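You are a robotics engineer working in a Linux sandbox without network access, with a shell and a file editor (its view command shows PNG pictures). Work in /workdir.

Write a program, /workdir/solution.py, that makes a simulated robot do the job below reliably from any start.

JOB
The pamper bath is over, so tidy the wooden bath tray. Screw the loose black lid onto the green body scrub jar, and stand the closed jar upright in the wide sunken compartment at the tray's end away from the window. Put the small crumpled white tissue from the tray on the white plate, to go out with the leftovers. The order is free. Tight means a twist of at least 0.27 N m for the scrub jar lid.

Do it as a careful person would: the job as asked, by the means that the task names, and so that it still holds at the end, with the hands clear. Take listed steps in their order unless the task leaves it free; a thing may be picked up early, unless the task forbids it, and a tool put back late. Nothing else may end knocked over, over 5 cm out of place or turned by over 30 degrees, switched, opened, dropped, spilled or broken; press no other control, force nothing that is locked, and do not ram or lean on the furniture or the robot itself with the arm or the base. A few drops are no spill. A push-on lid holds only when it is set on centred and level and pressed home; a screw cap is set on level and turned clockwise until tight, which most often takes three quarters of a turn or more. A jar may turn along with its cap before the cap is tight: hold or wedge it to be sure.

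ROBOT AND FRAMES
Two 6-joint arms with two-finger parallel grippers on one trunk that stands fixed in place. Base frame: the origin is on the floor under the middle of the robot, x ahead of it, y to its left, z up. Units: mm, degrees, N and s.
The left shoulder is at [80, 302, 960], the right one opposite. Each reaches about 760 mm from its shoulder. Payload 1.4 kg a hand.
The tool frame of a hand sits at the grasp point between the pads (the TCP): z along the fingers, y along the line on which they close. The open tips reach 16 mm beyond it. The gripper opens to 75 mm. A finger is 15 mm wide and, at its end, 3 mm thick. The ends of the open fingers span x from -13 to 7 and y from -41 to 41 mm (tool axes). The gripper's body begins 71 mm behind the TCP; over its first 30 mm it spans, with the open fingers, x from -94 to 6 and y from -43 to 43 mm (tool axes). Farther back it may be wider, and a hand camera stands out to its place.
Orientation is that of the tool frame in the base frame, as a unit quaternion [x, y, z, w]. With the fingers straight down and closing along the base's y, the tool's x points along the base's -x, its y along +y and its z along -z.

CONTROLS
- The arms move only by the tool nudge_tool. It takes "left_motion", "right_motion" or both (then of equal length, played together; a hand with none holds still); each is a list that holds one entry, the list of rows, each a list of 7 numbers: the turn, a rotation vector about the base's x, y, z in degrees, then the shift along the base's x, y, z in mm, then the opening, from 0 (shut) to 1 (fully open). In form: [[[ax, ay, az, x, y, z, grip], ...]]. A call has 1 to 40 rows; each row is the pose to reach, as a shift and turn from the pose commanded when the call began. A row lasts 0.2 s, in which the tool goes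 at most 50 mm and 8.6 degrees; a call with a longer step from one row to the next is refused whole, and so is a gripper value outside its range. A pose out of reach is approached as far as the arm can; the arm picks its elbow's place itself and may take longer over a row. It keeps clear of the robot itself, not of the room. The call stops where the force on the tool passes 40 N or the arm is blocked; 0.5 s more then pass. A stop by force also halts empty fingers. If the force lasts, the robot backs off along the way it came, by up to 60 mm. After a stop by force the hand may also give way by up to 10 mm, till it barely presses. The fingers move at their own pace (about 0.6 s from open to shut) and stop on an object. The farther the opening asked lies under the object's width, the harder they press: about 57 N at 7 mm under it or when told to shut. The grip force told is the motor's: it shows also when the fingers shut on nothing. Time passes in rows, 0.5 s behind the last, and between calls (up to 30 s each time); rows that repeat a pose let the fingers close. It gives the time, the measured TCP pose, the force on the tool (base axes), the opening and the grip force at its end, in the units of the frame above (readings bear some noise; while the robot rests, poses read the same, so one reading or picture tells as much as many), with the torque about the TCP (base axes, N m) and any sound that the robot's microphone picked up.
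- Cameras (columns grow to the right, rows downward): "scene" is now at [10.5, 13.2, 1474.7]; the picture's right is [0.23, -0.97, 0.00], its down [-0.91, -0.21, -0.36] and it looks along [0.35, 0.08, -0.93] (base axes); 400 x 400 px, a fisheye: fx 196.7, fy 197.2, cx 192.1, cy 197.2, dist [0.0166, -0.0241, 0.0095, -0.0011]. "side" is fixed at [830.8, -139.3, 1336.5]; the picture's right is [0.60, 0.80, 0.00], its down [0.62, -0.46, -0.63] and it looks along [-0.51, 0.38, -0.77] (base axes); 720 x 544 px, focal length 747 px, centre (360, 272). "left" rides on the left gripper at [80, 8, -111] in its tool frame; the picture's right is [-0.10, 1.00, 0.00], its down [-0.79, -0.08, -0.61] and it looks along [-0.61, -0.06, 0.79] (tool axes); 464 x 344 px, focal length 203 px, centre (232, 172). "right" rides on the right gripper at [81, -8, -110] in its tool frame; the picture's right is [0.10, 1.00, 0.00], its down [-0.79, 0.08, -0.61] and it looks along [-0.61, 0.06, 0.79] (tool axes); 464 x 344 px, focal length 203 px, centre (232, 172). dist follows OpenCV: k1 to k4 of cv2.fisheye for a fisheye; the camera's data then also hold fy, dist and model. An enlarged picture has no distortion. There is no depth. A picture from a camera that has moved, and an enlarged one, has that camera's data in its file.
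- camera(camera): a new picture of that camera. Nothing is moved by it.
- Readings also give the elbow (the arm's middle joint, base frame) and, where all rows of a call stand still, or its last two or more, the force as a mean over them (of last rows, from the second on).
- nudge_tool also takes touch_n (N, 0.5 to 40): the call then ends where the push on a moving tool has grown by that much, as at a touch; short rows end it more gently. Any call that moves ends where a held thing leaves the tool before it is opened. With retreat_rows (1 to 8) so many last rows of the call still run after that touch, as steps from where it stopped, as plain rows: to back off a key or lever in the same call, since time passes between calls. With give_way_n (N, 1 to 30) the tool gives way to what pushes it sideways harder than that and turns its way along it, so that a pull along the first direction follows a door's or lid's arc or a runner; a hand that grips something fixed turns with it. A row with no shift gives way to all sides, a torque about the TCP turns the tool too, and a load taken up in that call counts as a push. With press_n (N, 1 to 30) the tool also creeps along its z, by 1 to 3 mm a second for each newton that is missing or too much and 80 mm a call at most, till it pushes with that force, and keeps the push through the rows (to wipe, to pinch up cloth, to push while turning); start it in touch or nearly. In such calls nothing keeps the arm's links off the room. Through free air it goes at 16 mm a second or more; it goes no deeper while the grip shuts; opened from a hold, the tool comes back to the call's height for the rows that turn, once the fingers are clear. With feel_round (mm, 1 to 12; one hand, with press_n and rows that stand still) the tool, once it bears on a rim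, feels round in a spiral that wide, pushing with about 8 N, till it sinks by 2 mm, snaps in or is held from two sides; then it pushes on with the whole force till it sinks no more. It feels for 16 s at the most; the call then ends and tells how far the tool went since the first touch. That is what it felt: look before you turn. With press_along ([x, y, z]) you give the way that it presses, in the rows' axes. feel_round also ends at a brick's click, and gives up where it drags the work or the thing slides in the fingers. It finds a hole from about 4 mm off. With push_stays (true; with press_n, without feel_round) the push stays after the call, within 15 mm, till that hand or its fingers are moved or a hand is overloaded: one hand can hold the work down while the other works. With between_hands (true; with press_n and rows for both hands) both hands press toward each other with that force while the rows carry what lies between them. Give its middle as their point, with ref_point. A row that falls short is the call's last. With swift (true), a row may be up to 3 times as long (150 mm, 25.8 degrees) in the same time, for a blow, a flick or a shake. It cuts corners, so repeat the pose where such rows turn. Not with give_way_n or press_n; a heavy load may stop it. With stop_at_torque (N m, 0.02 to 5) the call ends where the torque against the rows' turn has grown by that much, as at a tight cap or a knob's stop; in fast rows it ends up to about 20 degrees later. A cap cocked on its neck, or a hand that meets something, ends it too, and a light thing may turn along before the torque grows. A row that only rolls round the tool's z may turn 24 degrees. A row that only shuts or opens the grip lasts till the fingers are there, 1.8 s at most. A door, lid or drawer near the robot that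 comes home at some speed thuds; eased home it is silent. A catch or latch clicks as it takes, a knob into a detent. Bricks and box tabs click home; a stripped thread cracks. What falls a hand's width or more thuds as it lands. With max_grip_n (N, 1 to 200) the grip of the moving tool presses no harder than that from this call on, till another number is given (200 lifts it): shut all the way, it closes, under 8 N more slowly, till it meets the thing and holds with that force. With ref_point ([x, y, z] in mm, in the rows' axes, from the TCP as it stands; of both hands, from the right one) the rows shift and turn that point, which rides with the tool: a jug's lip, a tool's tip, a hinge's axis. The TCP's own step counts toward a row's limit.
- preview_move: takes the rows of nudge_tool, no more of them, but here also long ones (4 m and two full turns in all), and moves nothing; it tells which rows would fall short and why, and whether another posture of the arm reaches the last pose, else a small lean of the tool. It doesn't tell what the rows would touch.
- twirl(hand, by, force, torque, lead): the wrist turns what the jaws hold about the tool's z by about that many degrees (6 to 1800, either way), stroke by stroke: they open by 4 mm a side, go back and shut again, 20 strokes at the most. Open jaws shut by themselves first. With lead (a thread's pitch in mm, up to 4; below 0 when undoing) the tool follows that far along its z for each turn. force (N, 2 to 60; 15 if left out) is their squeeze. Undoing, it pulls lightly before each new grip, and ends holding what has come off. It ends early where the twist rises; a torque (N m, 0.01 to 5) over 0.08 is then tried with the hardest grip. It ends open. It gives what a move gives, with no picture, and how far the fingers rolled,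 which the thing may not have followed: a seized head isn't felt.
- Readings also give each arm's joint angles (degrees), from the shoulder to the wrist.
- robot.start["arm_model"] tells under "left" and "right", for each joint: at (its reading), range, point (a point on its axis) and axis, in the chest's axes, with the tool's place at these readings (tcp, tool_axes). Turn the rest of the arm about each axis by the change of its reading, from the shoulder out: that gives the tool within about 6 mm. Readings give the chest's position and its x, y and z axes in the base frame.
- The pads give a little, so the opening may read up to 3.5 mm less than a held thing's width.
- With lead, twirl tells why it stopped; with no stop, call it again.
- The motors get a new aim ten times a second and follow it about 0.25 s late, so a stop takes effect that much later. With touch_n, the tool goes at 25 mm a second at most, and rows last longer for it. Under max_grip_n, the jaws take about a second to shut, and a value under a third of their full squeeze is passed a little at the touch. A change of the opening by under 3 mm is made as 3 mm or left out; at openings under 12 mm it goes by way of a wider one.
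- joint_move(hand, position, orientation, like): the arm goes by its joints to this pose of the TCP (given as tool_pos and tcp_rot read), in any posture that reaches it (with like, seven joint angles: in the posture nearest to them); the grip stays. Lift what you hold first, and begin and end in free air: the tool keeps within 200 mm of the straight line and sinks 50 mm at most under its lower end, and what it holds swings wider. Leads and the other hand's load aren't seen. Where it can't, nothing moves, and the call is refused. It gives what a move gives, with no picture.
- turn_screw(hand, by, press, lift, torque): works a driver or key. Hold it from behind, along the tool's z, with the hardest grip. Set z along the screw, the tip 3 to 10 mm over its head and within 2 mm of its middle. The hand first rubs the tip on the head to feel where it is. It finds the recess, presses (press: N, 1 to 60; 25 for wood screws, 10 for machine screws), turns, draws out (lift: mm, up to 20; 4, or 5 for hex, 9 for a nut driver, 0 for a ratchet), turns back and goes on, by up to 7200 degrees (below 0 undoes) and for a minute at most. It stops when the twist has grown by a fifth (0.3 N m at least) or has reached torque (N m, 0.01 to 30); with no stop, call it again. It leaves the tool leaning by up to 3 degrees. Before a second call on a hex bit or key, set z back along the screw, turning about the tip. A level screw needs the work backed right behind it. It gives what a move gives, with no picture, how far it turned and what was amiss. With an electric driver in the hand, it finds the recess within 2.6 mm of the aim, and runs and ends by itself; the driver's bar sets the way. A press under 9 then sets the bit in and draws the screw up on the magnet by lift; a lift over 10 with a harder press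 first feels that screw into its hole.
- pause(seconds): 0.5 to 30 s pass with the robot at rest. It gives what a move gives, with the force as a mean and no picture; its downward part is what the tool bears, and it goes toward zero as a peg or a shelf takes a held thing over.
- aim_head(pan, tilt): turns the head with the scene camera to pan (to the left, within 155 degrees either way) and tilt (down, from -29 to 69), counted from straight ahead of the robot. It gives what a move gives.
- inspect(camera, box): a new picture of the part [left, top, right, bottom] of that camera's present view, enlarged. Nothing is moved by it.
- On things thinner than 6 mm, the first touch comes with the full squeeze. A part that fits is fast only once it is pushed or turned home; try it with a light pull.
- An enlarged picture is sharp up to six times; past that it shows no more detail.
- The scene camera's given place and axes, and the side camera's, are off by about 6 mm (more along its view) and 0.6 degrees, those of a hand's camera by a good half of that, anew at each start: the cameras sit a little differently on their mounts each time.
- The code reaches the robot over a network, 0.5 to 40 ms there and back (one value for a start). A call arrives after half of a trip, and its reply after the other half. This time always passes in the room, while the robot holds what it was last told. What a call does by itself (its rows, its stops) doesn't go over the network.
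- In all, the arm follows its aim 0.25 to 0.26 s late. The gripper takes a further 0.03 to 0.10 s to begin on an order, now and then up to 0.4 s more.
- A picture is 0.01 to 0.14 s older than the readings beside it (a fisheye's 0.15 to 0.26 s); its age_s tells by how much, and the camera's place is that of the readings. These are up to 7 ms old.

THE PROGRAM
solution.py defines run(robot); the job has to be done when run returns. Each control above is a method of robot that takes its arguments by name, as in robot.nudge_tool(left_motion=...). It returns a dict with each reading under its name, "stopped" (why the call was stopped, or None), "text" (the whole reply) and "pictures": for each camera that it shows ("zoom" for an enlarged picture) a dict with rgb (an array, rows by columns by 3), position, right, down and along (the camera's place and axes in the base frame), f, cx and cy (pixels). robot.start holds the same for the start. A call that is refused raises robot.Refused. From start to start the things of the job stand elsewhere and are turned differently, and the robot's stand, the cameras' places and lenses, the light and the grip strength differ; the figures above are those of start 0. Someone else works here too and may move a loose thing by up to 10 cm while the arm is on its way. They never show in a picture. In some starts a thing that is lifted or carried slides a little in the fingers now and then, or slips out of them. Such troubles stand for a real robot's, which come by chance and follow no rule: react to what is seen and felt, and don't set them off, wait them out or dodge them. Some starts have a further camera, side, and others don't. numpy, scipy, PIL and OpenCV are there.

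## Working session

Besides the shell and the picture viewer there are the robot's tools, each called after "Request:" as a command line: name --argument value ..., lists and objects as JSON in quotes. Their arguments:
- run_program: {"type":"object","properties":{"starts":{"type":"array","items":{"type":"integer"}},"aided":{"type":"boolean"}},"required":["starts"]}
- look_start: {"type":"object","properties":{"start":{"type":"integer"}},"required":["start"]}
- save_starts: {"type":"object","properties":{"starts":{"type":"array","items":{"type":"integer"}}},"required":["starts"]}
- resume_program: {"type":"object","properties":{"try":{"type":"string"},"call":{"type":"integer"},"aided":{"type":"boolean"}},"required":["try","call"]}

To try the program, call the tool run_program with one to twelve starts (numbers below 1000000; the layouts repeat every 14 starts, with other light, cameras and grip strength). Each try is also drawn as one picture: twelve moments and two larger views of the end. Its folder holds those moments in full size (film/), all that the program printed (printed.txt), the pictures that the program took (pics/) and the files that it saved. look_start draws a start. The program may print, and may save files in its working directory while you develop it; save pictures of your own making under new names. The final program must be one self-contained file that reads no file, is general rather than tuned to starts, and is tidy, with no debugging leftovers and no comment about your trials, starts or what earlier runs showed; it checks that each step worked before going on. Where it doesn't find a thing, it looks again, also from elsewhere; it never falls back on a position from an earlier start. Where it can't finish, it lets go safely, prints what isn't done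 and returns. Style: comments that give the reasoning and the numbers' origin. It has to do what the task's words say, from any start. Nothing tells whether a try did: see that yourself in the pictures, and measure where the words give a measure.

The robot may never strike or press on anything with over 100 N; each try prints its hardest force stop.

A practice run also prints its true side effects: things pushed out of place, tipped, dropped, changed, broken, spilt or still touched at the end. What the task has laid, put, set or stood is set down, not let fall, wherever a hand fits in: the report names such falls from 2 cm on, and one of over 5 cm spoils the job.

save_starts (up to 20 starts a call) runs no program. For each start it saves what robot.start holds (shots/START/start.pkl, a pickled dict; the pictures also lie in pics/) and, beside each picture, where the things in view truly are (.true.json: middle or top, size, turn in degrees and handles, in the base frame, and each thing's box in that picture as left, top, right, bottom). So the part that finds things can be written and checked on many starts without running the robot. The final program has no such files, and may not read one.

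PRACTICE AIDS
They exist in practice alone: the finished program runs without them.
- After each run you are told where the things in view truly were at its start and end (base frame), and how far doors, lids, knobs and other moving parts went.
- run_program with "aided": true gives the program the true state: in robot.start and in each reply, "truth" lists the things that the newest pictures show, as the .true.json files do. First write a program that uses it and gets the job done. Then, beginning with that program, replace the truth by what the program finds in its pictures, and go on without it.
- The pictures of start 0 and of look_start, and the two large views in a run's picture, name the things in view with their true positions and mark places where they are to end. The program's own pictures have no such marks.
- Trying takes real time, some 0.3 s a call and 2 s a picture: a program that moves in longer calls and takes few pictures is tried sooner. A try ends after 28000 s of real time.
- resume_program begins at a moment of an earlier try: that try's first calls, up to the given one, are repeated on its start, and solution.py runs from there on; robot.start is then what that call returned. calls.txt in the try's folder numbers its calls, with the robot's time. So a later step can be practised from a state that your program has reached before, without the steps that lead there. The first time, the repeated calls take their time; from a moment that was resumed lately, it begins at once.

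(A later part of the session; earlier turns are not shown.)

```bash
cd /workdir && cat src/50* src/70* src/80* 
```

```text
# ---------------------------------------------------------------- looking and planning

PARKS = {"left": np.array([260.0, 520, 880]), "right": np.array([330.0, -300, 850])}   # out of the head's sight line
CLOSE_UP = (116, 20, 348, 192)    # the part of a hand's picture round and before the fingertips
GRIP_VIEW = (116, 50, 348, 222)   # the same for the lid between the fingers
JAR_VIEW = (94, 0, 370, 205)      # the same, wider, for a jar whose place is not sure
SIDE_VIEW = (120, 62, 344, 228)   # the same for the jar as the right hand comes up to it
CRUISE = 770.0                    # TCP height at which a carried jar clears everything but the glass


@functools.cache
def hand_cloud(width):
    """Points that fill the hand, its camera and the wrist, in tool axes."""
    camera = np.array([[x, y, z] for x in (74, 110) for y in (-26, 26) for z in (-138, -102)])
    wrist = drum(36, -250, -100)[::3] + [-45, 0, 0]
    shares = np.linspace(0, 1, 7)[:, None, None, None]
    parts = [part + shares * (part[:, None] - part) for part in hand_shape(width) + [camera, wrist]]
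    return np.unique(np.vstack([part.reshape(-1, 3) for part in parts]).round(), axis=0)


def distance(points, posts):
    """Least distance of the points from upright cylinders (middle, radius, bottom, top); negative inside."""
    least = np.inf
    for middle, radius, bottom, top in posts:
        out = np.linalg.norm(points[:, :2] - middle[:2], axis=1) - radius
        over = np.maximum(points[:, 2] - top, bottom - points[:, 2])
        gaps = np.where(np.maximum(out, over) < 0, np.maximum(out, over), np.hypot(out.clip(0), over.clip(0)))
        least = min(least, gaps.min())
    return least


class Bench:
    """The robot at the tray, and where it has seen the things."""

    def __init__(self, robot):
        self.robot = robot
        self.left, self.right = Arm(robot, "left"), Arm(robot, "right")
        self.left.other, self.right.other = self.right, self.left
        self.tray = self.plate = self.glass = None
        self.plate_rough = True                     # so far only the head has seen the plate
        self.jar = self.lid = self.tissue = None    # the jar's bottom, the lid's top, the tissue's middle

    def park(self, arm):
        """Take the open hand away from the tray."""
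        if arm is self.left and arm.position[2] < CRUISE - 10:
            arm.go(at_height(arm.position, CRUISE), slack=20)
        arm.opening = 1.0
        arm.skew, arm.offset = Rotation.identity(), np.zeros(3)   # corrections hold only near where they were made
        if np.linalg.norm(arm.position - PARKS[arm.side]) > 30:
            arm.glide(PARKS[arm.side], attitude(20, 0))

    def travel(self, arm, position, orientation, height=CRUISE, speed=25.0):
        """Up, across and down to a pose."""
        height = max(height, position[2])
        if arm.position[2] < height - 15:
            arm.go(at_height(arm.position, height), speed=speed)
        arm.go(at_height(position, height), orientation, speed)
        if position[2] < height:
            arm.go(position, orientation, speed / 2)

    def head_view(self, pan, tilt):
        """The middle of the head's picture; enlarged, it is free of the fisheye's distortion."""
        self.robot.aim_head(pan=pan, tilt=tilt)
        return View(self.robot.inspect(camera="scene", box=[120, 120, 270, 270])["pictures"]["zoom"])

    def survey(self):
        """Look over the whole tray with the head, the arms out of the way."""
        for arm in (self.right, self.left):
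            if not arm.calibrated:
                self.calibrate(arm)
            self.park(arm)
        for pan, tilt in ((22, 59), (0, 59), (42, 59), (20, 45), (-25, 59)):
            view = self.head_view(pan, tilt)
            tray, tray_match = find_tray(view)
            plate, plate_match = find_plate(view, tray.point(0, 350, 0), 200)
            if tray_match > 0.5 and plate_match > 0.6:
                break
        else:
            raise Trouble("the tray with its plate is not in sight")
        self.tray, self.plate, self.plate_rough = tray, plate, True
        self.glass = find_glass(view, tray.point(0, 500, 0), 120)[0]
        # Jar and lid belong on the robot's side of the plate; what the head misses, the hand searches for later.
        self.jar = sure(find_label(view, tray.point(0, 200, DECK), (170, 170, 0)), 0.25)
        if self.jar is not None and tray.local(self.jar)[1] < SLOT + JAR_RADIUS:
            self.jar = find_label(view, at_height(self.jar, FLOOR), (20, 20, 0))[0]
        self.lid = self.spot_lid(view)
        self.tissue = self.spot_tissue(view)

    def only_wood(self, view):
        """Blank out all but the tray's free top; the things on and round it have grey and white patches too."""
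        view.clear *= view.shadow(np.array([self.tray.point(across, along, z) for across in (-TRAY_HALF, TRAY_HALF)
                                            for along in (0, 610) for z in (DECK, DECK + TISSUE_HEIGHT)]))
        view.hide(self.plate + ring(PLATE_RADIUS - 8))
        view.hide(at_height(self.glass, 0) + drum(*GLASS_BOWL))
        if self.jar is not None:
            view.hide(self.jar + drum(JAR_RADIUS, 0, JAR_HEIGHT))
        view.grid = self.tray.axes
        return view

    def spot_lid(self, view):
        return sure(find_lid(self.only_wood(view), self.tray.point(0, 200, 0), (TRAY_HALF - 35, 170, 0)), 0.5)

    def spot_tissue(self, view):
        return sure(find_tissue(self.only_wood(view), self.tray.point(0, 420, 0), (TRAY_HALF - 15, 200, 0)), 0.55)

    def sightings(self, first, spot, stretches):
        """Places where a thing seems to be: the first one, then those that the hand sees from above the tray."""
        if first is not None:
            yield first
        for across, along in stretches:
            place = spot(self.overlook(across, along))
            if place is not None:
                yield place

    def look(self, arm, box=None):
        """A picture of the hand's camera, with the hand itself blanked out."""
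        if box:
            picture = self.robot.inspect(camera=arm.side, box=[int(edge) for edge in box])["pictures"]["zoom"]
        else:
            picture = self.robot.camera(camera=arm.side)["pictures"][arm.side]
        return self.seen(arm, picture)

    def close_up(self, arm, view, place):
        """An enlarged picture of what lies round this place in the hand's view."""
        half = np.array([76, 57])
        middle = np.clip(view.project(place), half, view.blue.shape[::-1] - half)
        return self.look(arm, (*(middle - half), *(middle + half)))

    def seen(self, arm, picture):
        """The view that this picture of the hand's camera gives."""
        view = View(picture, arm)
        for part in hand_shape(arm.read("grip_width")):
            view.hide(arm.to_world(part))
        return view

    def calibrate(self, arm):
        """Find the camera's true place on the hand; the ground behind the fingertips must differ from them."""
        for _ in range(3):
            picture = self.robot.inspect(camera=arm.side, box=[150, 100, 314, 222])["pictures"]["zoom"]
            lens, match = find_lens(arm, View(picture, arm))
            if match > 0.7:
                arm.lens, arm.calibrated = lens, True
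                return
            arm.go(arm.position + [30, 0, 0], turn(20 * UP) * arm.orientation)
        raise Trouble(f"the {arm.side} camera does not make out its fingertips")

    def register(self, arm, hidden=()):
        """Correct the arm's readings by laying the outlines of tray and plate on its picture, which is returned."""
        picture = self.robot.camera(camera=arm.side)["pictures"][arm.side]
        view, tcp = self.seen(arm, picture), arm.position
        for corners in hidden:
            view.hide(corners)
        rails, (rim, round_rim) = self.tray.outline(view.eye), circle(PLATE_RADIUS, count=64)

        def outline(change):
            # Moving the things the opposite way is the same as moving the camera.
            points, ahead = joined([rails, (self.plate + rim + [*change[6:], 0], round_rim)])
            back = turn(-change[:3])
            return tcp + back.apply(points - tcp - change[3:6]), back.apply(ahead)

        def fit(tilt, spread):
            # The glossy frame's inner edge is some 10 pixels from the outer one, but less steep in plain brightness.
            return view.fit(view.blue ** 2, outline, np.r_[tilt, np.zeros(6)], np.repeat(spread, [3, 3, 2]), 16,
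                            faint=5, rivals=14)

        change, match = (None, 0) if self.plate_rough else fit((0, 0), (1.2, 4, 1.0))
        if match < 0.75:   # the hand may be up to 8 degrees off, too far for a single fit to find its way
            fits = [fit(tilt, (3, 10, 5.0 if self.plate_rough else 1.5)) for tilt in lattice((4, 4), 4)]
            change, match = max(fits, key=lambda pair: pair[1])
        if match < 0.55:
            raise Trouble(f"the {arm.side} camera does not make out the tray")
        arm.correct(change[:3], change[3:6])
        if self.plate_rough:
            self.plate, self.plate_rough = self.plate + [*change[6:], 0], False
        return self.seen(arm, picture)

    def overlook(self, across, along):
        """Bring the left hand over the tray, or as near to that as it reaches well, and look at rails and plate."""
        frame = attitude(self.tray.heading - 90, 12)
        for back in range(0, 150, 10):
            position = self.tray.point(across - back, along, CRUISE)
            if self.reach(self.left, position, frame) > 10:
                break
        self.travel(self.left, position, frame)
        return self.register(self.left)

    def posts(self):
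        """Plate and glass as upright cylinders."""
        return [(self.plate, PLATE_RADIUS, DECK, PLATE_RIM + 5), (self.glass, GLASS_FOOT, DECK, DECK + 5),
                (self.glass, 8, DECK, 700), (self.glass, *GLASS_BOWL)]

    def clearance(self, points, posts):
        """Least distance of the points from the tray's rails and the posts."""
        across, _, z = self.tray.local(points).T
        rails = np.hypot((np.abs(np.abs(across) - TRAY_HALF + 7) - 7).clip(0), (z - END_BAR).clip(0))
        return min(rails.min(), distance(points, posts))

    def reach(self, arm, position, orientation):
        """Degrees left to the joint limits in this pose."""
        return arm.chain.comfort(arm.solve(position, orientation, arm.chain.at))


def sure(finding, enough):
    """What was found, if it matches well enough."""
    place, match = finding
    return place if match >= enough else None


# ---------------------------------------------------------------- the tissue

TISSUE_OPENING = 54.0     # a little more than its longest side of 42 mm, and still slim enough for the things beside it
TISSUE_LIFT = 40.0        # clears wrapper, rails and the plate's rim, yet a slip would be no real fall
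PLATE_VIEW = (-45, 320)   # above this place on the tray the hand sees the whole plate


class TissueJob:
    """The tissue lies beside the wine glass, so the hand comes in flat from the side, under the bowl."""

    name = "putting the tissue on the plate"

    def __init__(self, bench):
        self.bench, self.left = bench, bench.left
        self.wrapper = None
        self.carried = False

    def work(self):
        """Choose a free spot on the plate, bring the tissue there and see that it lies there."""
        bench = self.bench
        bench.overlook(10, 190)   # rails, end and plate all show here, which fixes the hand's error best
        view = bench.overlook(*PLATE_VIEW)
        if (self.carried or bench.tissue is None) and tissue_on_plate(view, bench.plate) > 1:
            return
        spot = find_free_spot(view, bench.plate) - bench.plate
        self.take()
        self.put(spot)
        if tissue_on_plate(bench.overlook(*PLATE_VIEW), bench.plate) < 1:
            raise Trouble("the tissue does not show on the plate")

    def put_aside(self):
        """After a mishap the tissue may be set down wherever it is."""

    def room(self, position, frame):
        """How much the hand in this pose has to spare, each thing counted by what a touch would do to it."""
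        bench = self.bench
        if bench.reach(self.left, position, frame) < 6:
            return -np.inf
        cloud = hand_cloud(TISSUE_OPENING)
        points = position + frame.apply(cloud)
        behind_tips = points[cloud[:, 2] < -15]
        across, _, z = bench.tray.local(behind_tips).T
        tray = np.hypot((np.abs(across) - TRAY_HALF).clip(0), (z - END_BAR).clip(0)).min()
        plate, foot, *glass = bench.posts()
        room = min(distance(points, glass), 10 + min(tray, distance(behind_tips, [plate]), distance(points, [foot])))
        if self.wrapper is not None:
            dome = [(self.wrapper, WRAPPER_RADIUS, DECK, self.wrapper[2] + 4),
                    (self.wrapper, 0.65 * WRAPPER_RADIUS, DECK, DECK + WRAPPER_HEIGHT)]
            room = min(room, 20 + distance(points, dome))
        return room

    def approach(self, place, leans, enough):
        """Heading and lean with the most room at this place; of equal ones, that straight from the shoulder."""
        natural = azimuth(place - self.left.chain.points[0])
        room, heading, lean = max(
            (min(self.room(place, attitude(natural + swing, lean)), enough) - 0.01 * (abs(swing) + lean),
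             natural + swing, lean) for swing in range(-72, 73, 8) for lean in leans)
        if room < 8:   # about twice what the corrected hand errs by
            raise Trouble("the hand has no room there")
        return heading, lean

    def hover(self, heading, rise, leans):
        """Go to a pose behind and above the tissue, as upright as the glass and the arm's reach allow, and look.

        Returns None where there is no room for that.
        """
        bench, left = self.bench, self.left
        for back in (50, 75, 100):
            for lean in leans:
                position, frame = bench.tissue - back * level(heading) + rise * UP, attitude(heading, lean)
                if self.room(position, frame) > 25:
                    left.settle(position, frame, within=4, speed=18, tries=2)
                    return bench.close_up(left, bench.register(left), bench.tissue)
        return None

    def take(self):
        """Look at the tissue from above, again from the side that it is taken from, and pinch it lightly."""
        bench, left = self.bench, self.left
        left.opening = TISSUE_OPENING / 75
        for guess in bench.sightings(bench.tissue, bench.spot_tissue, (PLATE_VIEW, (-40, 390))):
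            bench.tissue = guess
            view = self.hover(azimuth(guess - left.chain.points[0]) - 20, 160, (20, 26, 32))
            bench.tissue = view and sure(find_tissue(view, guess, (30, 30, 0)), 0.5)
            if bench.tissue is not None:
                break
        else:
            raise Trouble("the tissue is not in sight")
        self.wrapper = sure(find_wrapper(view, bench.tissue, 70), 0.5)
        heading, lean = self.approach(bench.tissue + 3 * UP, range(24, 69, 4), 26)
        frame, ahead, aside = attitude(heading, lean), level(heading), level(heading + 90)
        # From this low the picture tells the tissue's bearing well, but not its distance.
        view = self.hover(heading, 105, (min(lean, 38), lean))
        seen = view and sure(find_tissue(view, bench.tissue, (20, 20, 0)), 0.4)
        if seen is None:
            raise Trouble("the tissue is not where it was")
        grip = bench.tissue + aside * ((seen - bench.tissue) @ aside) + 3 * UP - 3 * ahead
        left.settle(grip - 28 * ahead + 32 * UP, frame, within=2, speed=12, tries=3)
        left.go(grip, frame, speed=5, touching=True)
        left.grasp(8, 48, "tissue", firmly=False)
        self.carried = True
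        left.go(left.position - 6 * ahead + TISSUE_LIFT * UP, frame, speed=6)

    def put(self, spot):
        """Lay the tissue down at this offset from the plate's middle."""
        bench, left = self.bench, self.left
        for _ in range(3):
            down = at_height(bench.plate + spot, PLATE_WELL + TISSUE_HEIGHT / 2 + 3)
            frame = attitude(*self.approach(down, (32, 36, 40), 20))
            above = at_height(down, left.position[2])
            left.go((left.position + above) / 2, speed=12)   # out from under the glass before the hand rights itself
            left.go(above, frame, speed=12)
            plate = sure(find_plate(bench.look(left), bench.plate, 110), 0.5)
            if plate is None or np.linalg.norm(plate - bench.plate) < 20:
                break
            bench.plate = plate
        left.settle(down + 12 * UP, frame, within=3, tries=2)
        left.go(down, frame, speed=3, push=1.0)
        left.open(left.read("grip_width") + 16)
        left.go(left.position + 45 * UP - 20 * level(left.heading), speed=6)


# ---------------------------------------------------------------- the whole job

ATTEMPTS = 6   # for each of the two jobs; every one begins with a new look


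def tried(robot, step, *arguments):
    """Whether the step went through; if not, the reason is printed."""
    try:
        step(*arguments)
    except (Trouble, robot.Refused, ValueError) as trouble:   # the last is a fit that finds nothing to work on
        print(f"Trouble: {trouble}.")
        return False
    return True


def attempt(bench, job):
    bench.survey()
    job.work()


def recover(robot, bench, job):
    """Put down what the hands hold, at its place or else where they are, and take them away from it."""
    if not tried(robot, job.put_aside):
        tried(robot, job.put_aside)   # a slip on the way changes what is left to do
    for arm in (bench.right, bench.left):
        if arm.grip:
            tried(robot, arm.set_down)
        # Fingers that have shut on nothing stay shut until they are out, so as to push nothing over.
        if arm.opening == 0 and arm.read("grip_width") > 8:
            tried(robot, arm.release, arm.read("grip_width") + 16)
    if bench.left.position[2] < CRUISE - 10:
        tried(robot, bench.left.back_off, 60)


def run(robot):
    bench = Bench(robot)
    for job in (JarJob(bench), TissueJob(bench)):
        for _ in range(ATTEMPTS):
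            if tried(robot, attempt, bench, job):
                print(f"Done: {job.name}.")
                break
            recover(robot, bench, job)
        else:
            print(f"Not done: {job.name}.")
    for arm in (bench.right, bench.left):
        tried(robot, bench.park, arm)
```

```bash
cd /workdir && cat src/60* 
```

```text
# ---------------------------------------------------------------- the jar

NECK_GRIP = 3.0       # TCP over the rim: the pads then lie on the neck and miss the wider body
LID_GRIP = 5.0        # TCP over the lid's top: the tips end 2 mm above its lower edge
JAR_WEIGHT = 3.0      # some 250 ml of scrub and the jar itself
HOVER = 715.0         # the fingertips then pass 15 mm above the jar, however it stands
HOLD_HEADING = 68.0   # from here the right hand passes between the robot's shoulder and the tray's corner
HOOK_TIP, HOOK_DEPTH = 20.0, 6.5    # the lid's tilt while it is hooked on, and its low edge's depth under the rim
HOLD_TILT, HOLD_LEAN = 20.0, 67.0   # together nearly square, so that the left hand can turn above the right
# Heights of the carried jar's bottom. Just over the bars, it would not fall out from between the fingers and topple
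# if it slipped; it only goes higher to pass the lid.
OVER_BARS, OVER_LID = 601.0, 612.0
# The tilted jar's bottom: here it clears the bars by 10 mm, and the right hand's camera stays 45 mm short of the tray.
HOLD_PLACE = (0.0, 74.0, 618.0)
# The turning arm reads the lid's twist plus its own friction of some 0.15 N m, the holding arm reads it less its
# friction. So the lid's true twist lies between the two, well over the 0.27 N m that count as tight.
TIGHT_TWIST, TIGHT_DRIVING, TIGHT_HOLDING, TWIST_LIMIT = 0.27, 0.6, 0.35, 0.85


class JarJob:
    """The lid is as wide as the open hand, and the light jar spins along well before the lid is tight.

    So the jar goes into the compartment first, which makes room to slide the hand onto the lid. The lid is started
    there, lifted with the jar, and tightened in the air while the right hand holds the jar from the side.
    """

    name = "closing the scrub jar and standing it in the end compartment"

    def __init__(self, bench):
        self.bench, self.left, self.right = bench, bench.left, bench.right
        self.jar_axis = self.lid_axis = UP
        self.capped = self.tight = False
        self.with_jar = False       # the left hand has the jar, not just the lid
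        self.top_in_hand = None     # middle of the lid's top, or where that would be on the open jar, in tool axes
        self.axis_in_hand = None
        self.carry_height = OVER_LID
        self.way_in = []            # poses through which the right hand has come up to the jar

    def work(self):
        """Look at the jar, do what it needs next, stand it in the compartment and look again."""
        self.bench.overlook(10, 190)
        for _ in range(5):
            self.see_jar()
            if self.tight and self.in_slot():
                return
            if angle(self.jar_axis) > FALLEN:
                self.raise_jar()
                continue
            if self.capped or self.in_slot():
                self.close_jar()
            else:
                self.take_jar()
            self.stand_jar()
        raise Trouble("the jar does not stand upright in the compartment")

    def close_jar(self):
        """Put the lid on if need be and tighten it; the closed jar ends hanging in the left hand."""
        if self.capped:
            self.take_lid_on_jar()
        else:
            self.take_lid()
            self.put_lid()
        if self.in_slot() and not self.tight:
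            self.start_thread()
        self.lift_jar()
        for _ in range(3):
            if not self.tight:
                self.swing_jar(HOLD_HEADING - 15, HOLD_TILT)
                self.hold_jar()
                self.tight = self.screw()
                self.let_go_of_jar()
        if not self.tight:
            raise Trouble("the lid does not get tight")

    def put_aside(self):
        """After a mishap: the jar goes into the compartment, a loose lid back on the tray."""
        left, right = self.left, self.right
        if right.grip and not left.grip:
            right.set_down()
        if self.way_in:
            self.let_go_of_jar()
        if left.grip and not self.with_jar:
            self.lay_lid_down()
        elif left.grip and angle(self.held()[1]) < FALLEN:
            self.stand_jar()

    @property
    def across(self):
        """Heading across the tray, which is nearly straight away from the left shoulder."""
        return self.bench.tray.heading - 90

    @property
    def slot(self):
        return self.bench.tray.point(0, SLOT, FLOOR)

    @property
    def rim(self):
        return self.bench.jar + JAR_HEIGHT * self.jar_axis

    def in_slot(self):
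        """Upright on the compartment's floor, with room for the fingers to either side."""
        across, along, z = self.bench.tray.local(self.bench.jar)
        return angle(self.jar_axis) < 8 and abs(across) < 45 and abs(along - SLOT) < 18 and z < (FLOOR + DECK) / 2

    def jar_body(self):
        return self.bench.jar + tilting(UP, self.jar_axis).apply(drum(JAR_RADIUS + 3, 0, CLOSED_HEIGHT))

    def held(self):
        """Top and axis of what the left hand holds."""
        return self.left.to_world(self.top_in_hand), self.left.orientation.apply(self.axis_in_hand)

    def note_held(self, top, axis):
        """Remember how the thing sits in the left hand."""
        self.top_in_hand = self.left.to_tool(top) * [1, 0, 1]   # the fingers centre it
        self.axis_in_hand = self.left.orientation.inv().apply(axis)

    def held_body(self, height):
        top, axis = self.held()
        return top + tilting(UP, axis).apply(drum(LID_RADIUS + 5, -height - 2, 2))

    def upright(self, heading):
        """The hand's orientation at this heading in which what it holds is upright."""
        return tilting(attitude(heading, 0).apply(self.axis_in_hand), UP) * attitude(heading, 0)

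    def resting(self, place, axis, heights, slack):
        """A thing that looks about upright at a known height is so, and the rest is the hand's own error."""
        height = min(heights, key=lambda z: abs(z - place[2]))
        if angle(axis) > slack or abs(height - place[2]) > 9:
            return place, axis
        self.left.correct(np.zeros(3), (height - place[2]) * UP)
        return at_height(place, height), UP

    def approach(self, grip, axis, leans, posts):
        """Orientation and way forward that bring the hand onto a round thing, as square to the tray as may be."""
        bench, cloud, tilt, best = self.bench, hand_cloud(75), tilting(UP, axis), (-np.inf,)
        for lean in leans:
            for swing in (0, 15, -15, 30, -30, 45, -45, 60, -60, 75, -75, 90, -90):
                frame, ahead = tilt * attitude(self.across + swing, lean), tilt.apply(level(self.across + swing))
                if min(bench.reach(self.left, grip + way, frame) for way in (8 * ahead, 45 * UP)) > 4:
                    room = min(bench.clearance(grip + way * ahead + frame.apply(cloud), bench.posts() + posts)
                               for way in (-28, -12, 4))
                    if room > 7:
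                        return frame, ahead
                    best = max(best, (room, frame, ahead), key=lambda choice: choice[0])
        if best[0] < 0:
            raise Trouble("the hand has no room to take hold")
        return best[1:]

    def see_jar(self):
        """Find from above where and how the jar stands, and whether the lid is on it."""
        bench, left = self.bench, self.left
        # Where it is not as last seen, the hand searches the compartment and the tray up to the plate.
        search = [bench.tray.point(across, *place) for place in ((SLOT, FLOOR), (200, DECK)) for across in (-50, 50)]
        for bench.jar in (guess for guess in (bench.jar, self.slot, *search) if guess is not None):
            above = at_height(bench.jar, HOVER) - 10 * level(self.across)
            bench.travel(left, above, self.approach(above, UP, (16, 22, 28), [])[0], height=HOVER, speed=18)
            self.jar_axis = UP
            bench.register(left, [self.jar_body()])
            seen = sure(find_jar(bench.look(left, JAR_VIEW), bench.jar), 0.42)
            if seen:
                bench.jar, self.jar_axis = self.resting(*seen[:2], (DECK, FLOOR), 8)
                self.capped, self.tight = seen[2], seen[2] and self.tight
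                return
        bench.jar = None
        raise Trouble("the jar is not in sight")

    def see_mouth(self, view, span):
        """Whether the open jar is within `span` of where it was; its place is then brought up to date."""
        axis = self.jar_axis
        rim = sure(find_mouth(view, self.rim, axis, (span, span, 8)), 0.45)
        if rim is not None:
            self.bench.jar, self.jar_axis = self.resting(rim - JAR_HEIGHT * axis, axis, (DECK, FLOOR), 8)
        return rim is not None

    def see_lid(self, box, span, enough=0.55):
        """The same for the loose lid."""
        pose = sure(fit_lying_lid(self.bench.look(self.left, box), self.bench.lid, span), enough)
        if pose is not None:
            self.bench.lid, self.lid_axis = self.resting(*pose, (DECK + LID_HEIGHT,), 5)
        return pose is not None

    def see_held_lid(self):
        """Take note if the lid has slid in the fingers by more than the picture errs."""
        top, axis = self.held()
        pose = sure(fit_raised_lid(self.bench.look(self.left, GRIP_VIEW), top, axis), 0.5)
        if pose is not None and (np.linalg.norm(pose[0] - top) > 3 or angle(pose[1], axis) > 3):
            self.note_held(*pose)

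    def see_held_jar(self):
        """The same for the jar, which also shows that it hangs from the lid at all."""
        bottom, axis = self.hanging()
        pose = sure(fit_label(self.bench.look(self.left, CLOSE_UP), bottom, axis, (16, 16, 12)), 0.4)
        if pose is None:
            self.with_jar, self.left.load = not self.capped, 0.0
            raise Trouble("the jar does not hang in the hand")
        if np.linalg.norm(pose[0] - bottom) > 6 or angle(pose[1], axis) > 5:
            self.note_held(pose[0] + CLOSED_HEIGHT * pose[1], pose[1])

    def take_jar(self):
        """Lift the open jar by its neck."""
        bench, left = self.bench, self.left
        frame = self.approach(self.rim + NECK_GRIP * self.jar_axis, self.jar_axis, (16, 22, 28, 8), [])[0]
        left.go(self.rim + 45 * self.jar_axis, frame, speed=15)
        left.settle(self.rim + 24 * self.jar_axis, frame, within=3, speed=10, tries=2)
        if not self.see_mouth(bench.look(left, CLOSE_UP), 16):
            raise Trouble("the jar is not where it was")
        grip = self.rim + NECK_GRIP * self.jar_axis
        left.settle(grip + 19 * self.jar_axis, frame, within=1.2)
        left.settle(grip, frame, within=2.0, speed=5, tries=2)
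        left.grasp(62, 71, "jar's neck")   # 69 mm over its thread, less what the pads give
        self.note_held(bench.jar + CLOSED_HEIGHT * self.jar_axis, self.jar_axis)
        self.lift_jar()

    def take_lid(self):
        """Come down 28 mm behind the lid's middle, where it is narrow enough, and slide on: it then centres itself."""
        bench, left = self.bench, self.left
        jar = [(bench.jar, JAR_RADIUS, FLOOR, FLOOR + JAR_HEIGHT)]
        for bench.lid in bench.sightings(bench.lid, bench.spot_lid, ((0, 190), (-30, 260))):
            frame, ahead = self.approach(bench.lid + LID_GRIP * UP, UP, (22, 26, 30, 16), jar)
            bench.travel(left, bench.lid - 28 * ahead + 70 * UP, frame, height=700)
            bench.register(left, [self.jar_body()])
            if self.see_lid(CLOSE_UP, 30):
                break
        else:
            raise Trouble("the lid is not in sight")
        frame, ahead = self.approach(bench.lid + LID_GRIP * self.lid_axis, self.lid_axis, (22, 26, 30, 16), jar)
        left.settle(bench.lid - 28 * ahead + 26 * self.lid_axis, frame, speed=6, tries=3)
        if not self.see_lid(CLOSE_UP, 12):
            raise Trouble("the lid is not where it was")
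        grip = bench.lid + LID_GRIP * self.lid_axis
        left.settle(grip - 28 * ahead, frame, speed=6, tries=3)
        left.go(grip + 2 * ahead, frame, speed=4, touching=True)
        self.with_jar = False
        left.grasp(70, 74.6, "lid")   # 74.8 mm, less what the pads give
        self.see_lid(GRIP_VIEW, 16, 0.25)   # sliding on pushes it along a little
        self.note_held(bench.lid, self.lid_axis)
        left.go(left.position + 30 * UP, frame, speed=8)

    def take_lid_on_jar(self):
        """Take hold of a lid that already sits on the jar."""
        bench, left = self.bench, self.left
        top, axis = bench.jar + (CLOSED_HEIGHT + 2) * self.jar_axis, self.jar_axis
        frame, ahead = self.approach(top + LID_GRIP * axis, axis, (22, 26, 30, 16), [])
        left.go(top - 28 * ahead + 45 * axis, frame, speed=12)
        left.settle(top - 28 * ahead + 26 * axis, frame, speed=6, tries=3)
        (top, _), match = fit_raised_lid(bench.look(left, CLOSE_UP), top, axis)
        if match < 0.4:
            raise Trouble("the jar is not where it was")
        self.slide_on(top + LID_GRIP * axis, frame, ahead)
        self.note_held(top, axis)
        self.see_held_lid()

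    def slide_on(self, grip, frame, ahead):
        """Pushing on blindly would tip the jar, so the fingertips first centre it from just behind its widest place."""
        left = self.left
        left.settle(grip - 28 * ahead, frame, speed=6, tries=3)
        self.with_jar = True
        for way in (-15, 0) if self.capped else (0,):   # the bare neck has room to spare
            left.release()
            left.go(grip + way * ahead, frame, speed=3, touching=True)
            left.grasp(60, 74.6, "jar's top")
            self.note_held(self.bench.jar + CLOSED_HEIGHT * self.jar_axis, self.jar_axis)
            grip = grip + left.orientation.apply(left.to_tool(grip) * [0, -1, 0])

    def over_fallen(self, grip, standing):
        """The hand's orientation and way onto the fallen jar's top, and how far to spin it while standing it up."""
        bench, tilt, heading = self.bench, tilting(UP, self.jar_axis), azimuth(self.jar_axis)
        cloud = hand_cloud(75)[hand_cloud(75)[:, 2] < -15]

        def room(upright, spin):
            poses = (grip, tilt * upright), (standing + CLOSED_HEIGHT * UP, turn(spin * UP) * upright)
            points = np.vstack([position + frame.apply(cloud) for position, frame in poses])
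            reach = min(bench.reach(self.left, *pose) for pose in poses)
            return min(reach, points[:, 2].min() - END_BAR, distance(points, bench.posts()), 12)

        ways = [(attitude(heading, lean), spin) for spin in (0, 45, -45, 90, -90) for lean in (45, 55, 65)]
        upright, spin = max(ways, key=lambda way: room(*way))
        if room(upright, spin) < 3:
            raise Trouble("the hand has no room to stand the jar up")
        return tilt * upright, tilt.apply(level(heading)), spin

    def raise_jar(self):
        """Take the fallen jar by its top and stand it up where it lies."""
        bench, left = self.bench, self.left
        across, along, _ = bench.tray.local(bench.jar + JAR_HEIGHT / 2 * self.jar_axis)
        standing = bench.tray.point(np.clip(across, -55, 55), *((SLOT, FLOOR) if along < SLOT + 55 else (along, DECK)))
        height = CLOSED_HEIGHT + 3 if self.capped else JAR_HEIGHT + 3
        frame, ahead, _ = self.over_fallen(bench.jar + height * self.jar_axis, standing)
        bench.travel(left, bench.jar + height * self.jar_axis - 55 * ahead, frame, height=HOVER, speed=18)
        pose = sure(fit_label(bench.look(left, JAR_VIEW), bench.jar, self.jar_axis, (24, 24, 16)), 0.4)
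        if pose is None:
            raise Trouble("the jar is not where it was")
        bottom, axis = bench.jar, self.jar_axis = pose
        frame, ahead, spin = self.over_fallen(bottom + height * axis, standing)
        self.slide_on(bottom + height * axis, frame, ahead)
        # The fingers hold it badly against tipping, so the low edge of its bottom keeps just off the ground.
        low, swing, poses = bottom[2] - BASE_RADIUS * np.hypot(*axis[:2]), tilting(axis, UP).as_rotvec(degrees=True), []
        for share in eased((angle(axis) + abs(spin)) / 3):
            z = low + 5 * min(1, 4 * share) + BASE_RADIUS * np.sin(np.radians(angle(axis) * (1 - share)))
            place = at_height(bottom + share * (standing - bottom), z)
            rotation = turn(share * swing) * turn(share * spin * axis)
            poses.append((place + rotation.apply(left.position - bottom), rotation * left.orientation))
        left.load = JAR_WEIGHT
        left.follow(poses, slack=5, touching=True)
        left.set_down()
        bench.jar, bench.lid = standing, None   # the head may have taken the fallen jar's mouth for the lid
        left.release()
        left.go(left.position + 30 * UP, speed=3)

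    def lay_lid_down(self):
        """Put the lid on the free stretch between compartment and plate, to be taken anew."""
        bench, left = self.bench, self.left
        frame = self.upright(self.across)
        top = bench.tray.point(10, 195, DECK + LID_HEIGHT + 12)
        bench.travel(left, top - frame.apply(self.top_in_hand), frame, height=700, speed=15)
        left.set_down()
        left.release()
        left.go(left.position - 14 * level(left.heading) + 20 * UP, speed=3)   # straight up, it would cling

    def hooked(self, edge, tip):
        """The hand's pose that has the lid tipped up by `tip`, its rear lower inner edge at `edge`."""
        aside = level(self.across + 90)
        frame = turn(-tip * aside) * self.upright(self.across)
        axis = frame.apply(self.axis_in_hand)
        top = edge + THREAD_RADIUS * np.cross(aside, axis) + LID_HEIGHT * axis
        return top - frame.apply(self.top_in_hand), frame

    def put_lid(self):
        """Hook the tilted lid behind the neck, draw it forward and close it like a hinge.

        The lid fits within a millimetre, which the arm cannot hit; this way its skirt centres the jar instead.
        """
        bench, left = self.bench, self.left
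        ahead = level(self.across)
        for _ in range(3):
            bench.travel(left, *self.hooked(self.rim + 20 * UP + 6 * ahead, 0), height=690, speed=15)
            self.see_held_lid()
            view = bench.register(left, [self.jar_body(), self.held_body(LID_HEIGHT)])
            view.hide(self.held_body(LID_HEIGHT))
            if not self.see_mouth(view, 20):
                raise Trouble("the jar is not where it was")
            # Going from 14 mm short of the neck to 8 mm past it catches the neck with 4 mm of error either way.
            edge = self.rim - THREAD_RADIUS * ahead - HOOK_DEPTH * UP
            left.settle(*self.hooked(edge - 14 * ahead + 17 * UP, HOOK_TIP), within=2, tries=3)
            left.settle(*self.hooked(edge - 14 * ahead, HOOK_TIP), speed=4, within=1.5, tries=2)
            left.go(*self.hooked(edge + 8 * ahead, HOOK_TIP), speed=2, touching=True)
            left.follow([self.hooked(edge + (8 + 3 * s) * ahead, HOOK_TIP * (1 - s)) for s in eased(12)], touching=True)
            left.go(left.position - 2 * UP - 2 * ahead, speed=1.5, push=3.0)
            self.see_held_lid()
            # On the rim the lid stands its full height above it; over the neck it sinks by 8 mm.
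            if self.held()[0][2] < self.rim[2] + LID_HEIGHT - 4:
                self.capped = self.with_jar = True
                return
            left.go(left.position + 20 * UP, speed=4)
        raise Trouble("the lid does not sink onto the neck")

    def start_thread(self):
        """Wind the wrist back, then screw as far as it goes; pressing down keeps the jar from turning along."""
        left, pivot = self.left, self.held()[0]
        left.sweep(pivot, UP, left.sweep_room(pivot, UP, 1), push=3.0)
        left.sweep(pivot, UP, -left.sweep_room(pivot, UP, -1), push=12.0)
        left.go(left.position, touching=True)

    def hanging(self):
        """Bottom and axis of the jar as it hangs in the hand."""
        top, axis = self.held()
        return top - CLOSED_HEIGHT * axis, axis

    def carrying(self, bottom, heading, tilt):
        """The hand's pose that holds the jar there, its top tilted away from the right hand."""
        frame = turn(tilt * level(HOLD_HEADING + 90)) * self.upright(heading)
        return bottom + frame.apply(CLOSED_HEIGHT * self.axis_in_hand - self.top_in_hand), frame

    def lift_jar(self):
        """Lift the jar no higher than its way to the compartment needs, and see that it has come along."""
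        left, (bottom, axis), lid = self.left, self.hanging(), self.bench.lid
        way = np.linspace(bottom, self.slot, 8)[1:]
        free = self.capped or (lid is not None and distance(way, [(lid, LID_RADIUS, FLOOR, OVER_LID)]) > JAR_RADIUS + 3)
        self.with_jar, left.load, self.carry_height = True, JAR_WEIGHT, OVER_BARS if free else OVER_LID
        left.go(left.position + (self.carry_height - bottom[2] + JAR_RADIUS * np.hypot(*axis[:2])) * UP, speed=5)
        self.see_held_jar()

    def swing_jar(self, heading, tilt):
        """Bring the hanging jar above the compartment, turned and tilted."""
        left = self.left
        if abs(heading - left.heading) > 20:
            left.sweep(*self.hanging(), heading - left.heading)
        place = self.bench.tray.point(*HOLD_PLACE) if tilt else at_height(self.slot, self.carry_height)
        left.settle(*self.carrying(place, heading, tilt), within=3, speed=10, tries=2)
        self.bench.register(left, [self.held_body(CLOSED_HEIGHT)])
        self.see_held_jar()

    def beside(self, distance, rise):
        """The right hand's pose that far from the hanging jar's axis, leaning as far as its wrist allows."""
        bottom, axis = self.hanging()
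        # Farther off it swings round the jar, which keeps the forearm 30 mm clear of the robot's own front.
        heading = HOLD_HEADING + 0.3 * max(distance - 65, 0)
        position = bottom + 20 * axis - distance * level(heading) + rise * UP
        for lean in np.arange(HOLD_LEAN, 30, -1):
            if self.bench.reach(self.right, position, attitude(heading, lean)) > 3:
                break
        return position, attitude(heading, lean)

    def hold_jar(self):
        """Steer the right hand onto the hanging jar by its label."""
        right, (bottom, axis) = self.right, self.hanging()
        self.way_in = [self.beside(112, 45)]
        right.glide(*self.way_in[0])   # a straight way would fold the forearm against the robot's shoulder
        for distance, rise, span in ((105, 10, 36), (65, 12, 12)):
            self.way_in.append(self.beside(distance, rise))
            right.settle(*self.way_in[-1], within=2.5, speed=12, tries=3)
            pose = sure(fit_closed_jar(self.bench.look(right, SIDE_VIEW), bottom, axis, (span,) * 3), 0.25)
            if pose is None:
                raise Trouble("the right hand does not see the jar")
            # The left hand knows where the jar is, so whatever else the picture says is the right hand's own error.
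            swing = 0.9 * np.degrees(np.cross(pose[1], axis))
            right.correct(swing, bottom - right.position - turn(swing).apply(pose[0] - right.position))
        right.settle(*self.beside(42, 10), within=1.5, tries=3)
        # The fingertips stop just short of the jar's widest place, which would only barely pass between them.
        right.go(*self.beside(19, 7), speed=4)
        right.grasp(66, 74, "jar")

    def screw(self):
        """Turn the lid step by step until both arms feel it tight; False if the wrist runs out first."""
        left, right = self.left, self.right
        pivot, axis = self.hanging()
        arm, frame, room = left.position - pivot, left.orientation, left.sweep_room(pivot, axis, -1)
        driving = 0.3   # so that the first step is a short one, in case the lid is nearly home
        for _ in range(50):
            done = -(left.orientation * frame.inv()).as_rotvec(degrees=True) @ axis % 360
            # The wrist is a spring: each degree that it aims past the lid adds at most 0.17 N m to the twist.
            step = 9 if driving < 0.25 else 3 if driving < 0.5 else 1.5
            aim = (done + 20) % 360 - 20 + driving / STIFFNESS[-1] + step
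            if aim > room:
                return False
            swing = turn(-aim * axis)
            left.go(pivot + swing.apply(arm), swing * frame, touching=True)
            driving, holding = left.twist(pivot, axis), -right.twist(pivot, axis)
            if driving > TIGHT_DRIVING and holding > (TIGHT_HOLDING if driving < TWIST_LIMIT else TIGHT_TWIST):
                print(f"The lid is tight: the turning hand reads {driving:.2f} N m, the holding hand {holding:.2f}.")
                return True
            if driving > TWIST_LIMIT:
                break
        raise Trouble("something other than the thread holds the lid back")

    def let_go_of_jar(self):
        """Unwind the left wrist first, or the jar would snap round as the right hand opens."""
        self.left.go(self.left.position, touching=True)
        self.right.open()
        while self.way_in:
            pose = self.way_in.pop()
            self.right.go(*pose, speed=6 if len(self.way_in) > 1 else 20, slack=20)

    def stand_jar(self):
        """Lower the jar between the compartment's walls until the floor bears it."""
        bench, left = self.bench, self.left
        self.swing_jar(self.across, 0)
        standing, frame = self.carrying(self.slot, self.across, 0)
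        left.settle(standing + 30 * UP, frame, within=2.5)
        left.go(standing + 4 * UP, frame, speed=5)
        left.go(standing - UP, frame, speed=2, push=JAR_WEIGHT + 1.5)
        # The walls are 23 mm high, so a jar that has caught on one stays well above the floor.
        if left.position[2] > standing[2] + 12:
            left.go(standing + 40 * UP, frame, speed=5)
            raise Trouble("the jar does not sink to the compartment's floor")
        bench.jar = at_height(self.hanging()[0], FLOOR)
        left.release()
        left.go(left.position + 30 * UP, speed=3)   # the lid fits the open hand so snugly that any other way drags it
```

```bash
cd /workdir && ./build && awk 'length>120' solution.py | wc -l && cp solution.py dev/solution_ctx11a.py
```

```text
1685 solution.py
0
```

Request:
run_program --starts '[7007,7008,7009,7010,7011,7012,7013]'

```text
start 7007: the program ran to its end; ended at 253 s after 140 calls; force stops 0; side effects: none; picture: runs/062_start7007/film.png
truly, at the start (base frame, mm): body scrub jar middle [402.0, 207.0, 629.0], turned -143.0 degrees; bath tray's end compartment top [368.0, 99.0, 570.0], turned -45.0 degrees; crumpled tissue middle [594.0, 436.0, 604.0], turned -15.0 degrees; snack plate middle [573.0, 273.0, 598.0], turned -45.0 degrees; scrub jar lid middle [481.0, 142.0, 595.0], turned -45.0 degrees; crumpled wrapper middle [560.0, 399.0, 599.0], turned -35.0 degrees; orange slice middle [651.0, 405.0, 733.0], turned -51.0 degrees; wine glass middle [662.0, 416.0, 697.0], turned -45.0 degrees; lime slice middle [662.0, 417.0, 721.0], turned -50.0 degrees; cheese slice middle [606.0, 235.0, 606.0], turned -33.0 degrees; cheese slice middle [605.0, 236.0, 602.0], turned -38.0 degrees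; chocolate bar middle [621.0, 306.0, 604.0], turned -56.0 degrees; orange slice middle [672.0, 426.0, 722.0], turned -44.0 degrees; bath tray middle [590.0, 321.0, 580.0], turned -45.0 degrees
truly, at the end (base frame, mm): body scrub jar middle [372.0, 96.0, 611.0], turned 121.0 degrees; bath tray's end compartment top [368.0, 99.0, 570.0], turned -45.0 degrees; crumpled tissue middle [558.0, 288.0, 609.0], turned 3.0 degrees; snack plate middle [573.0, 273.0, 598.0], turned -45.0 degrees; crumpled wrapper middle [560.0, 399.0, 599.0], turned -35.0 degrees; orange slice middle [651.0, 405.0, 733.0], turned -51.0 degrees; wine glass middle [662.0, 416.0, 697.0], turned -45.0 degrees; lime slice middle [662.0, 417.0, 721.0], turned -50.0 degrees; orange slice middle [672.0, 426.0, 722.0], turned -44.0 degrees; scrub jar lid middle [372.0, 96.0, 648.0], turned -42.0 degrees
truly, parts that move: wire book rest turns from 0 (shut) to 35 (open) degrees: -0 at the start, -0 to -0 on the way, -0 at the end
The lid is tight: the turning hand reads 0.61 N m, the holding hand 0.38.
Done: closing the scrub jar and standing it in the end compartment.
Done: putting the tissue on the plate.

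start 7008: the program ran to its end; ended at 257 s after 138 calls; force stops 0; side effects: none; picture: runs/062_start7008/film.png
truly, at the start (base frame, mm): body scrub jar middle [456.0, 177.0, 629.0], turned 50.0 degrees; bath tray's end compartment top [403.0, 64.0, 570.0], turned -45.0 degrees; crumpled tissue middle [629.0, 400.0, 604.0], turned -15.0 degrees; snack plate middle [608.0, 238.0, 598.0], turned -45.0 degrees; scrub jar lid middle [516.0, 106.0, 595.0], turned -45.0 degrees; orange slice middle [687.0, 369.0, 733.0], turned -52.0 degrees; wine glass middle [697.0, 380.0, 697.0], turned -45.0 degrees; crumpled wrapper middle [595.0, 363.0, 599.0], turned -35.0 degrees; lime slice middle [698.0, 381.0, 721.0], turned -50.0 degrees; orange slice middle [708.0, 390.0, 722.0], turned -44.0 degrees; cheese slice middle [642.0, 200.0, 606.0], turned -33.0 degrees; cheese slice middle [640.0, 201.0, 602.0], turned -38.0 degrees
truly, at the end (base frame, mm): body scrub jar middle [404.0, 63.0, 611.0], turned -44.0 degrees; bath tray's end compartment top [403.0, 64.0, 570.0], turned -45.0 degrees; crumpled tissue middle [596.0, 241.0, 609.0], turned -5.0 degrees; snack plate middle [608.0, 238.0, 598.0], turned -45.0 degrees; scrub jar lid middle [404.0, 63.0, 648.0], turned -43.0 degrees
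truly, parts that move: wire book rest turns from 0 (shut) to 35 (open) degrees: -0 at the start, -0 to -0 on the way, -0 at the end
The lid is tight: the turning hand reads 0.61 N m, the holding hand 0.41.
Done: closing the scrub jar and standing it in the end compartment.
Done: putting the tissue on the plate.

start 7009: the program ran to its end; ended at 262 s after 143 calls; force stops 0; side effects: none; picture: runs/062_start7009/film.png
truly, at the start (base frame, mm): body scrub jar middle [399.0, 200.0, 629.0], turned 70.0 degrees; bath tray's end compartment top [368.0, 99.0, 570.0], turned -45.0 degrees; crumpled tissue middle [594.0, 436.0, 604.0], turned -15.0 degrees; snack plate middle [573.0, 273.0, 598.0], turned -45.0 degrees; orange slice middle [651.0, 405.0, 733.0], turned -51.0 degrees; wine glass middle [662.0, 416.0, 697.0], turned -45.0 degrees; lime slice middle [662.0, 417.0, 721.0], turned -50.0 degrees; crumpled wrapper middle [560.0, 399.0, 599.0], turned -35.0 degrees; orange slice middle [672.0, 426.0, 722.0], turned -44.0 degrees; scrub jar lid middle [481.0, 142.0, 595.0], turned -45.0 degrees; chocolate bar middle [621.0, 306.0, 604.0], turned -56.0 degrees; bath tray middle [590.0, 321.0, 580.0], turned -45.0 degrees; cheese slice middle [606.0, 235.0, 606.0], turned -33.0 degrees; cheese slice middle [605.0, 236.0, 602.0], turned -38.0 degrees
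truly, at the end (base frame, mm): body scrub jar middle [363.0, 100.0, 611.0], turned -22.0 degrees; bath tray's end compartment top [368.0, 99.0, 570.0], turned -45.0 degrees; crumpled tissue middle [555.0, 285.0, 609.0], turned -1.0 degrees; snack plate middle [573.0, 273.0, 598.0], turned -45.0 degrees; crumpled wrapper middle [560.0, 399.0, 599.0], turned -35.0 degrees; orange slice middle [651.0, 405.0, 733.0], turned -51.0 degrees; wine glass middle [662.0, 416.0, 697.0], turned -45.0 degrees; lime slice middle [662.0, 417.0, 721.0], turned -50.0 degrees; scrub jar lid middle [363.0, 100.0, 647.0], turned -45.0 degrees; orange slice middle [672.0, 426.0, 722.0], turned -44.0 degrees
truly, parts that move: wire book rest turns from 0 (shut) to 35 (open) degrees: -0 at the start, -0 to -0 on the way, -0 at the end
The lid is tight: the turning hand reads 0.67 N m, the holding hand 0.43.
Done: closing the scrub jar and standing it in the end compartment.
Done: putting the tissue on the plate.

start 7010: the program ran to its end; ended at 272 s after 149 calls; force stops 0; side effects: none; picture: runs/062_start7010/film.png
truly, at the start (base frame, mm): body scrub jar middle [468.0, 123.0, 629.0], turned -49.0 degrees; bath tray's end compartment top [438.0, 28.0, 570.0], turned -45.0 degrees; crumpled tissue middle [665.0, 365.0, 604.0], turned -15.0 degrees; snack plate middle [643.0, 202.0, 598.0], turned -45.0 degrees; scrub jar lid middle [552.0, 71.0, 595.0], turned -45.0 degrees; crumpled wrapper middle [631.0, 328.0, 599.0], turned -35.0 degrees; orange slice middle [722.0, 334.0, 733.0], turned -52.0 degrees; wine glass middle [733.0, 345.0, 697.0], turned -45.0 degrees; lime slice middle [733.0, 346.0, 721.0], turned -50.0 degrees; cheese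 slice middle [677.0, 165.0, 606.0], turned -33.0 degrees; orange slice middle [743.0, 355.0, 722.0], turned -44.0 degrees; cheese slice middle [675.0, 165.0, 602.0], turned -38.0 degrees; bath tray middle [660.0, 250.0, 580.0], turned -45.0 degrees; chocolate bar middle [691.0, 235.0, 604.0], turned -56.0 degrees
truly, at the end (base frame, mm): body scrub jar middle [442.0, 29.0, 611.0], turned -142.0 degrees; bath tray's end compartment top [438.0, 28.0, 570.0], turned -45.0 degrees; crumpled tissue middle [633.0, 211.0, 609.0], turned -12.0 degrees; snack plate middle [644.0, 202.0, 598.0], turned -45.0 degrees; scrub jar lid middle [442.0, 29.0, 648.0], turned -44.0 degrees
truly, parts that move: wire book rest turns from 0 (shut) to 35 (open) degrees: -0 at the start, -0 to -0 on the way, -0 at the end
The lid is tight: the turning hand reads 0.61 N m, the holding hand 0.44.
Done: closing the scrub jar and standing it in the end compartment.
Done: putting the tissue on the plate.

start 7011: the program ran to its end; ended at 263 s after 144 calls; force stops 0; side effects: none; picture: runs/062_start7011/film.png
truly, at the start (base frame, mm): body scrub jar middle [417.0, 174.0, 629.0], turned 61.0 degrees; bath tray's end compartment top [403.0, 64.0, 570.0], turned -45.0 degrees; crumpled tissue middle [629.0, 400.0, 604.0], turned -15.0 degrees; snack plate middle [608.0, 238.0, 598.0], turned -45.0 degrees; scrub jar lid middle [516.0, 106.0, 595.0], turned -45.0 degrees; orange slice middle [687.0, 369.0, 733.0], turned -52.0 degrees; crumpled wrapper middle [595.0, 363.0, 599.0], turned -35.0 degrees; wine glass middle [697.0, 380.0, 697.0], turned -45.0 degrees; lime slice middle [698.0, 381.0, 721.0], turned -50.0 degrees; orange slice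 middle [708.0, 390.0, 722.0], turned -44.0 degrees; chocolate bar middle [656.0, 270.0, 604.0], turned -56.0 degrees
truly, at the end (base frame, mm): body scrub jar middle [402.0, 62.0, 611.0], turned -32.0 degrees; bath tray's end compartment top [403.0, 64.0, 570.0], turned -45.0 degrees; crumpled tissue middle [597.0, 250.0, 609.0], turned -10.0 degrees; snack plate middle [608.0, 238.0, 598.0], turned -45.0 degrees; scrub jar lid middle [402.0, 62.0, 647.0], turned -45.0 degrees
truly, parts that move: wire book rest turns from 0 (shut) to 35 (open) degrees: -0 at the start, -0 to -0 on the way, -0 at the end
The lid is tight: the turning hand reads 0.94 N m, the holding hand 0.70.
Done: closing the scrub jar and standing it in the end compartment.
Done: putting the tissue on the plate.

start 7012: the program ran to its end; ended at 255 s after 140 calls; force stops 0; side effects: none; picture: runs/062_start7012/film.png
truly, at the start (base frame, mm): body scrub jar middle [438.0, 154.0, 629.0], turned -137.0 degrees; bath tray's end compartment top [403.0, 64.0, 570.0], turned -45.0 degrees; crumpled tissue middle [629.0, 400.0, 604.0], turned -15.0 degrees; snack plate middle [608.0, 238.0, 598.0], turned -45.0 degrees; orange slice middle [686.0, 369.0, 733.0], turned -51.0 degrees; wine glass middle [697.0, 381.0, 697.0], turned -45.0 degrees; lime slice middle [698.0, 381.0, 721.0], turned -50.0 degrees; orange slice middle [708.0, 390.0, 722.0], turned -44.0 degrees; crumpled wrapper middle [595.0, 364.0, 599.0], turned -35.0 degrees; scrub jar lid middle [516.0, 106.0, 595.0], turned -45.0 degrees; chocolate bar middle [656.0, 271.0, 604.0], turned -56.0 degrees; cheese slice middle [642.0, 200.0, 606.0], turned -33.0 degrees; cheese slice middle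 [640.0, 201.0, 602.0], turned -38.0 degrees; bath tray middle [625.0, 286.0, 580.0], turned -45.0 degrees
truly, at the end (base frame, mm): body scrub jar middle [406.0, 61.0, 611.0], turned 123.0 degrees; bath tray's end compartment top [403.0, 64.0, 570.0], turned -45.0 degrees; crumpled tissue middle [597.0, 242.0, 609.0], turned -2.0 degrees; snack plate middle [608.0, 238.0, 598.0], turned -45.0 degrees; scrub jar lid middle [406.0, 61.0, 648.0], turned -46.0 degrees
truly, parts that move: wire book rest turns from 0 (shut) to 35 (open) degrees: -0 at the start, -0 to -0 on the way, -0 at the end
The lid is tight: the turning hand reads 0.63 N m, the holding hand 0.36.
Done: closing the scrub jar and standing it in the end compartment.
Done: putting the tissue on the plate.

start 7013: the program ran to its end; ended at 299 s after 168 calls; force stops 0; side effects: none; picture: runs/062_start7013/film.png
truly, at the start (base frame, mm): body scrub jar middle [391.0, 204.0, 629.0], turned 22.0 degrees; bath tray's end compartment top [368.0, 99.0, 570.0], turned -45.0 degrees; crumpled tissue middle [594.0, 436.0, 604.0], turned -15.0 degrees; snack plate middle [573.0, 273.0, 598.0], turned -45.0 degrees; scrub jar lid middle [481.0, 141.0, 595.0], turned -45.0 degrees; orange slice middle [651.0, 404.0, 733.0], turned -52.0 degrees; crumpled wrapper middle [560.0, 399.0, 599.0], turned -35.0 degrees; wine glass middle [662.0, 416.0, 697.0], turned -45.0 degrees; lime slice middle [662.0, 416.0, 721.0], turned -50.0 degrees; orange slice middle [672.0, 426.0, 722.0], turned -44.0 degrees; cheese slice middle [606.0, 235.0, 606.0], turned -33.0 degrees; cheese slice middle [605.0, 236.0, 602.0], turned -38.0 degrees; chocolate bar middle [621.0,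 306.0, 604.0], turned -56.0 degrees; bath tray middle [590.0, 321.0, 580.0], turned -45.0 degrees
truly, at the end (base frame, mm): body scrub jar middle [370.0, 101.0, 611.0], turned -73.0 degrees; bath tray's end compartment top [368.0, 99.0, 570.0], turned -45.0 degrees; crumpled tissue middle [552.0, 291.0, 609.0], turned -4.0 degrees; snack plate middle [573.0, 273.0, 598.0], turned -45.0 degrees; crumpled wrapper middle [560.0, 399.0, 599.0], turned -35.0 degrees; orange slice middle [651.0, 404.0, 733.0], turned -52.0 degrees; wine glass middle [662.0, 416.0, 697.0], turned -45.0 degrees; lime slice middle [662.0, 416.0, 721.0], turned -50.0 degrees; orange slice middle [672.0, 426.0, 722.0], turned -44.0 degrees
truly, parts that move: wire book rest turns from 0 (shut) to 35 (open) degrees: -0 at the start, -0 to -0 on the way, -0 at the end
Trouble: stopped in row 7 (left hand): the held thing left the tool; the commanded pose is now the measured one.
The lid is tight: the turning hand reads 0.62 N m, the holding hand 0.41.
Done: closing the scrub jar and standing it in the end compartment.
Done: putting the tissue on the plate.
```

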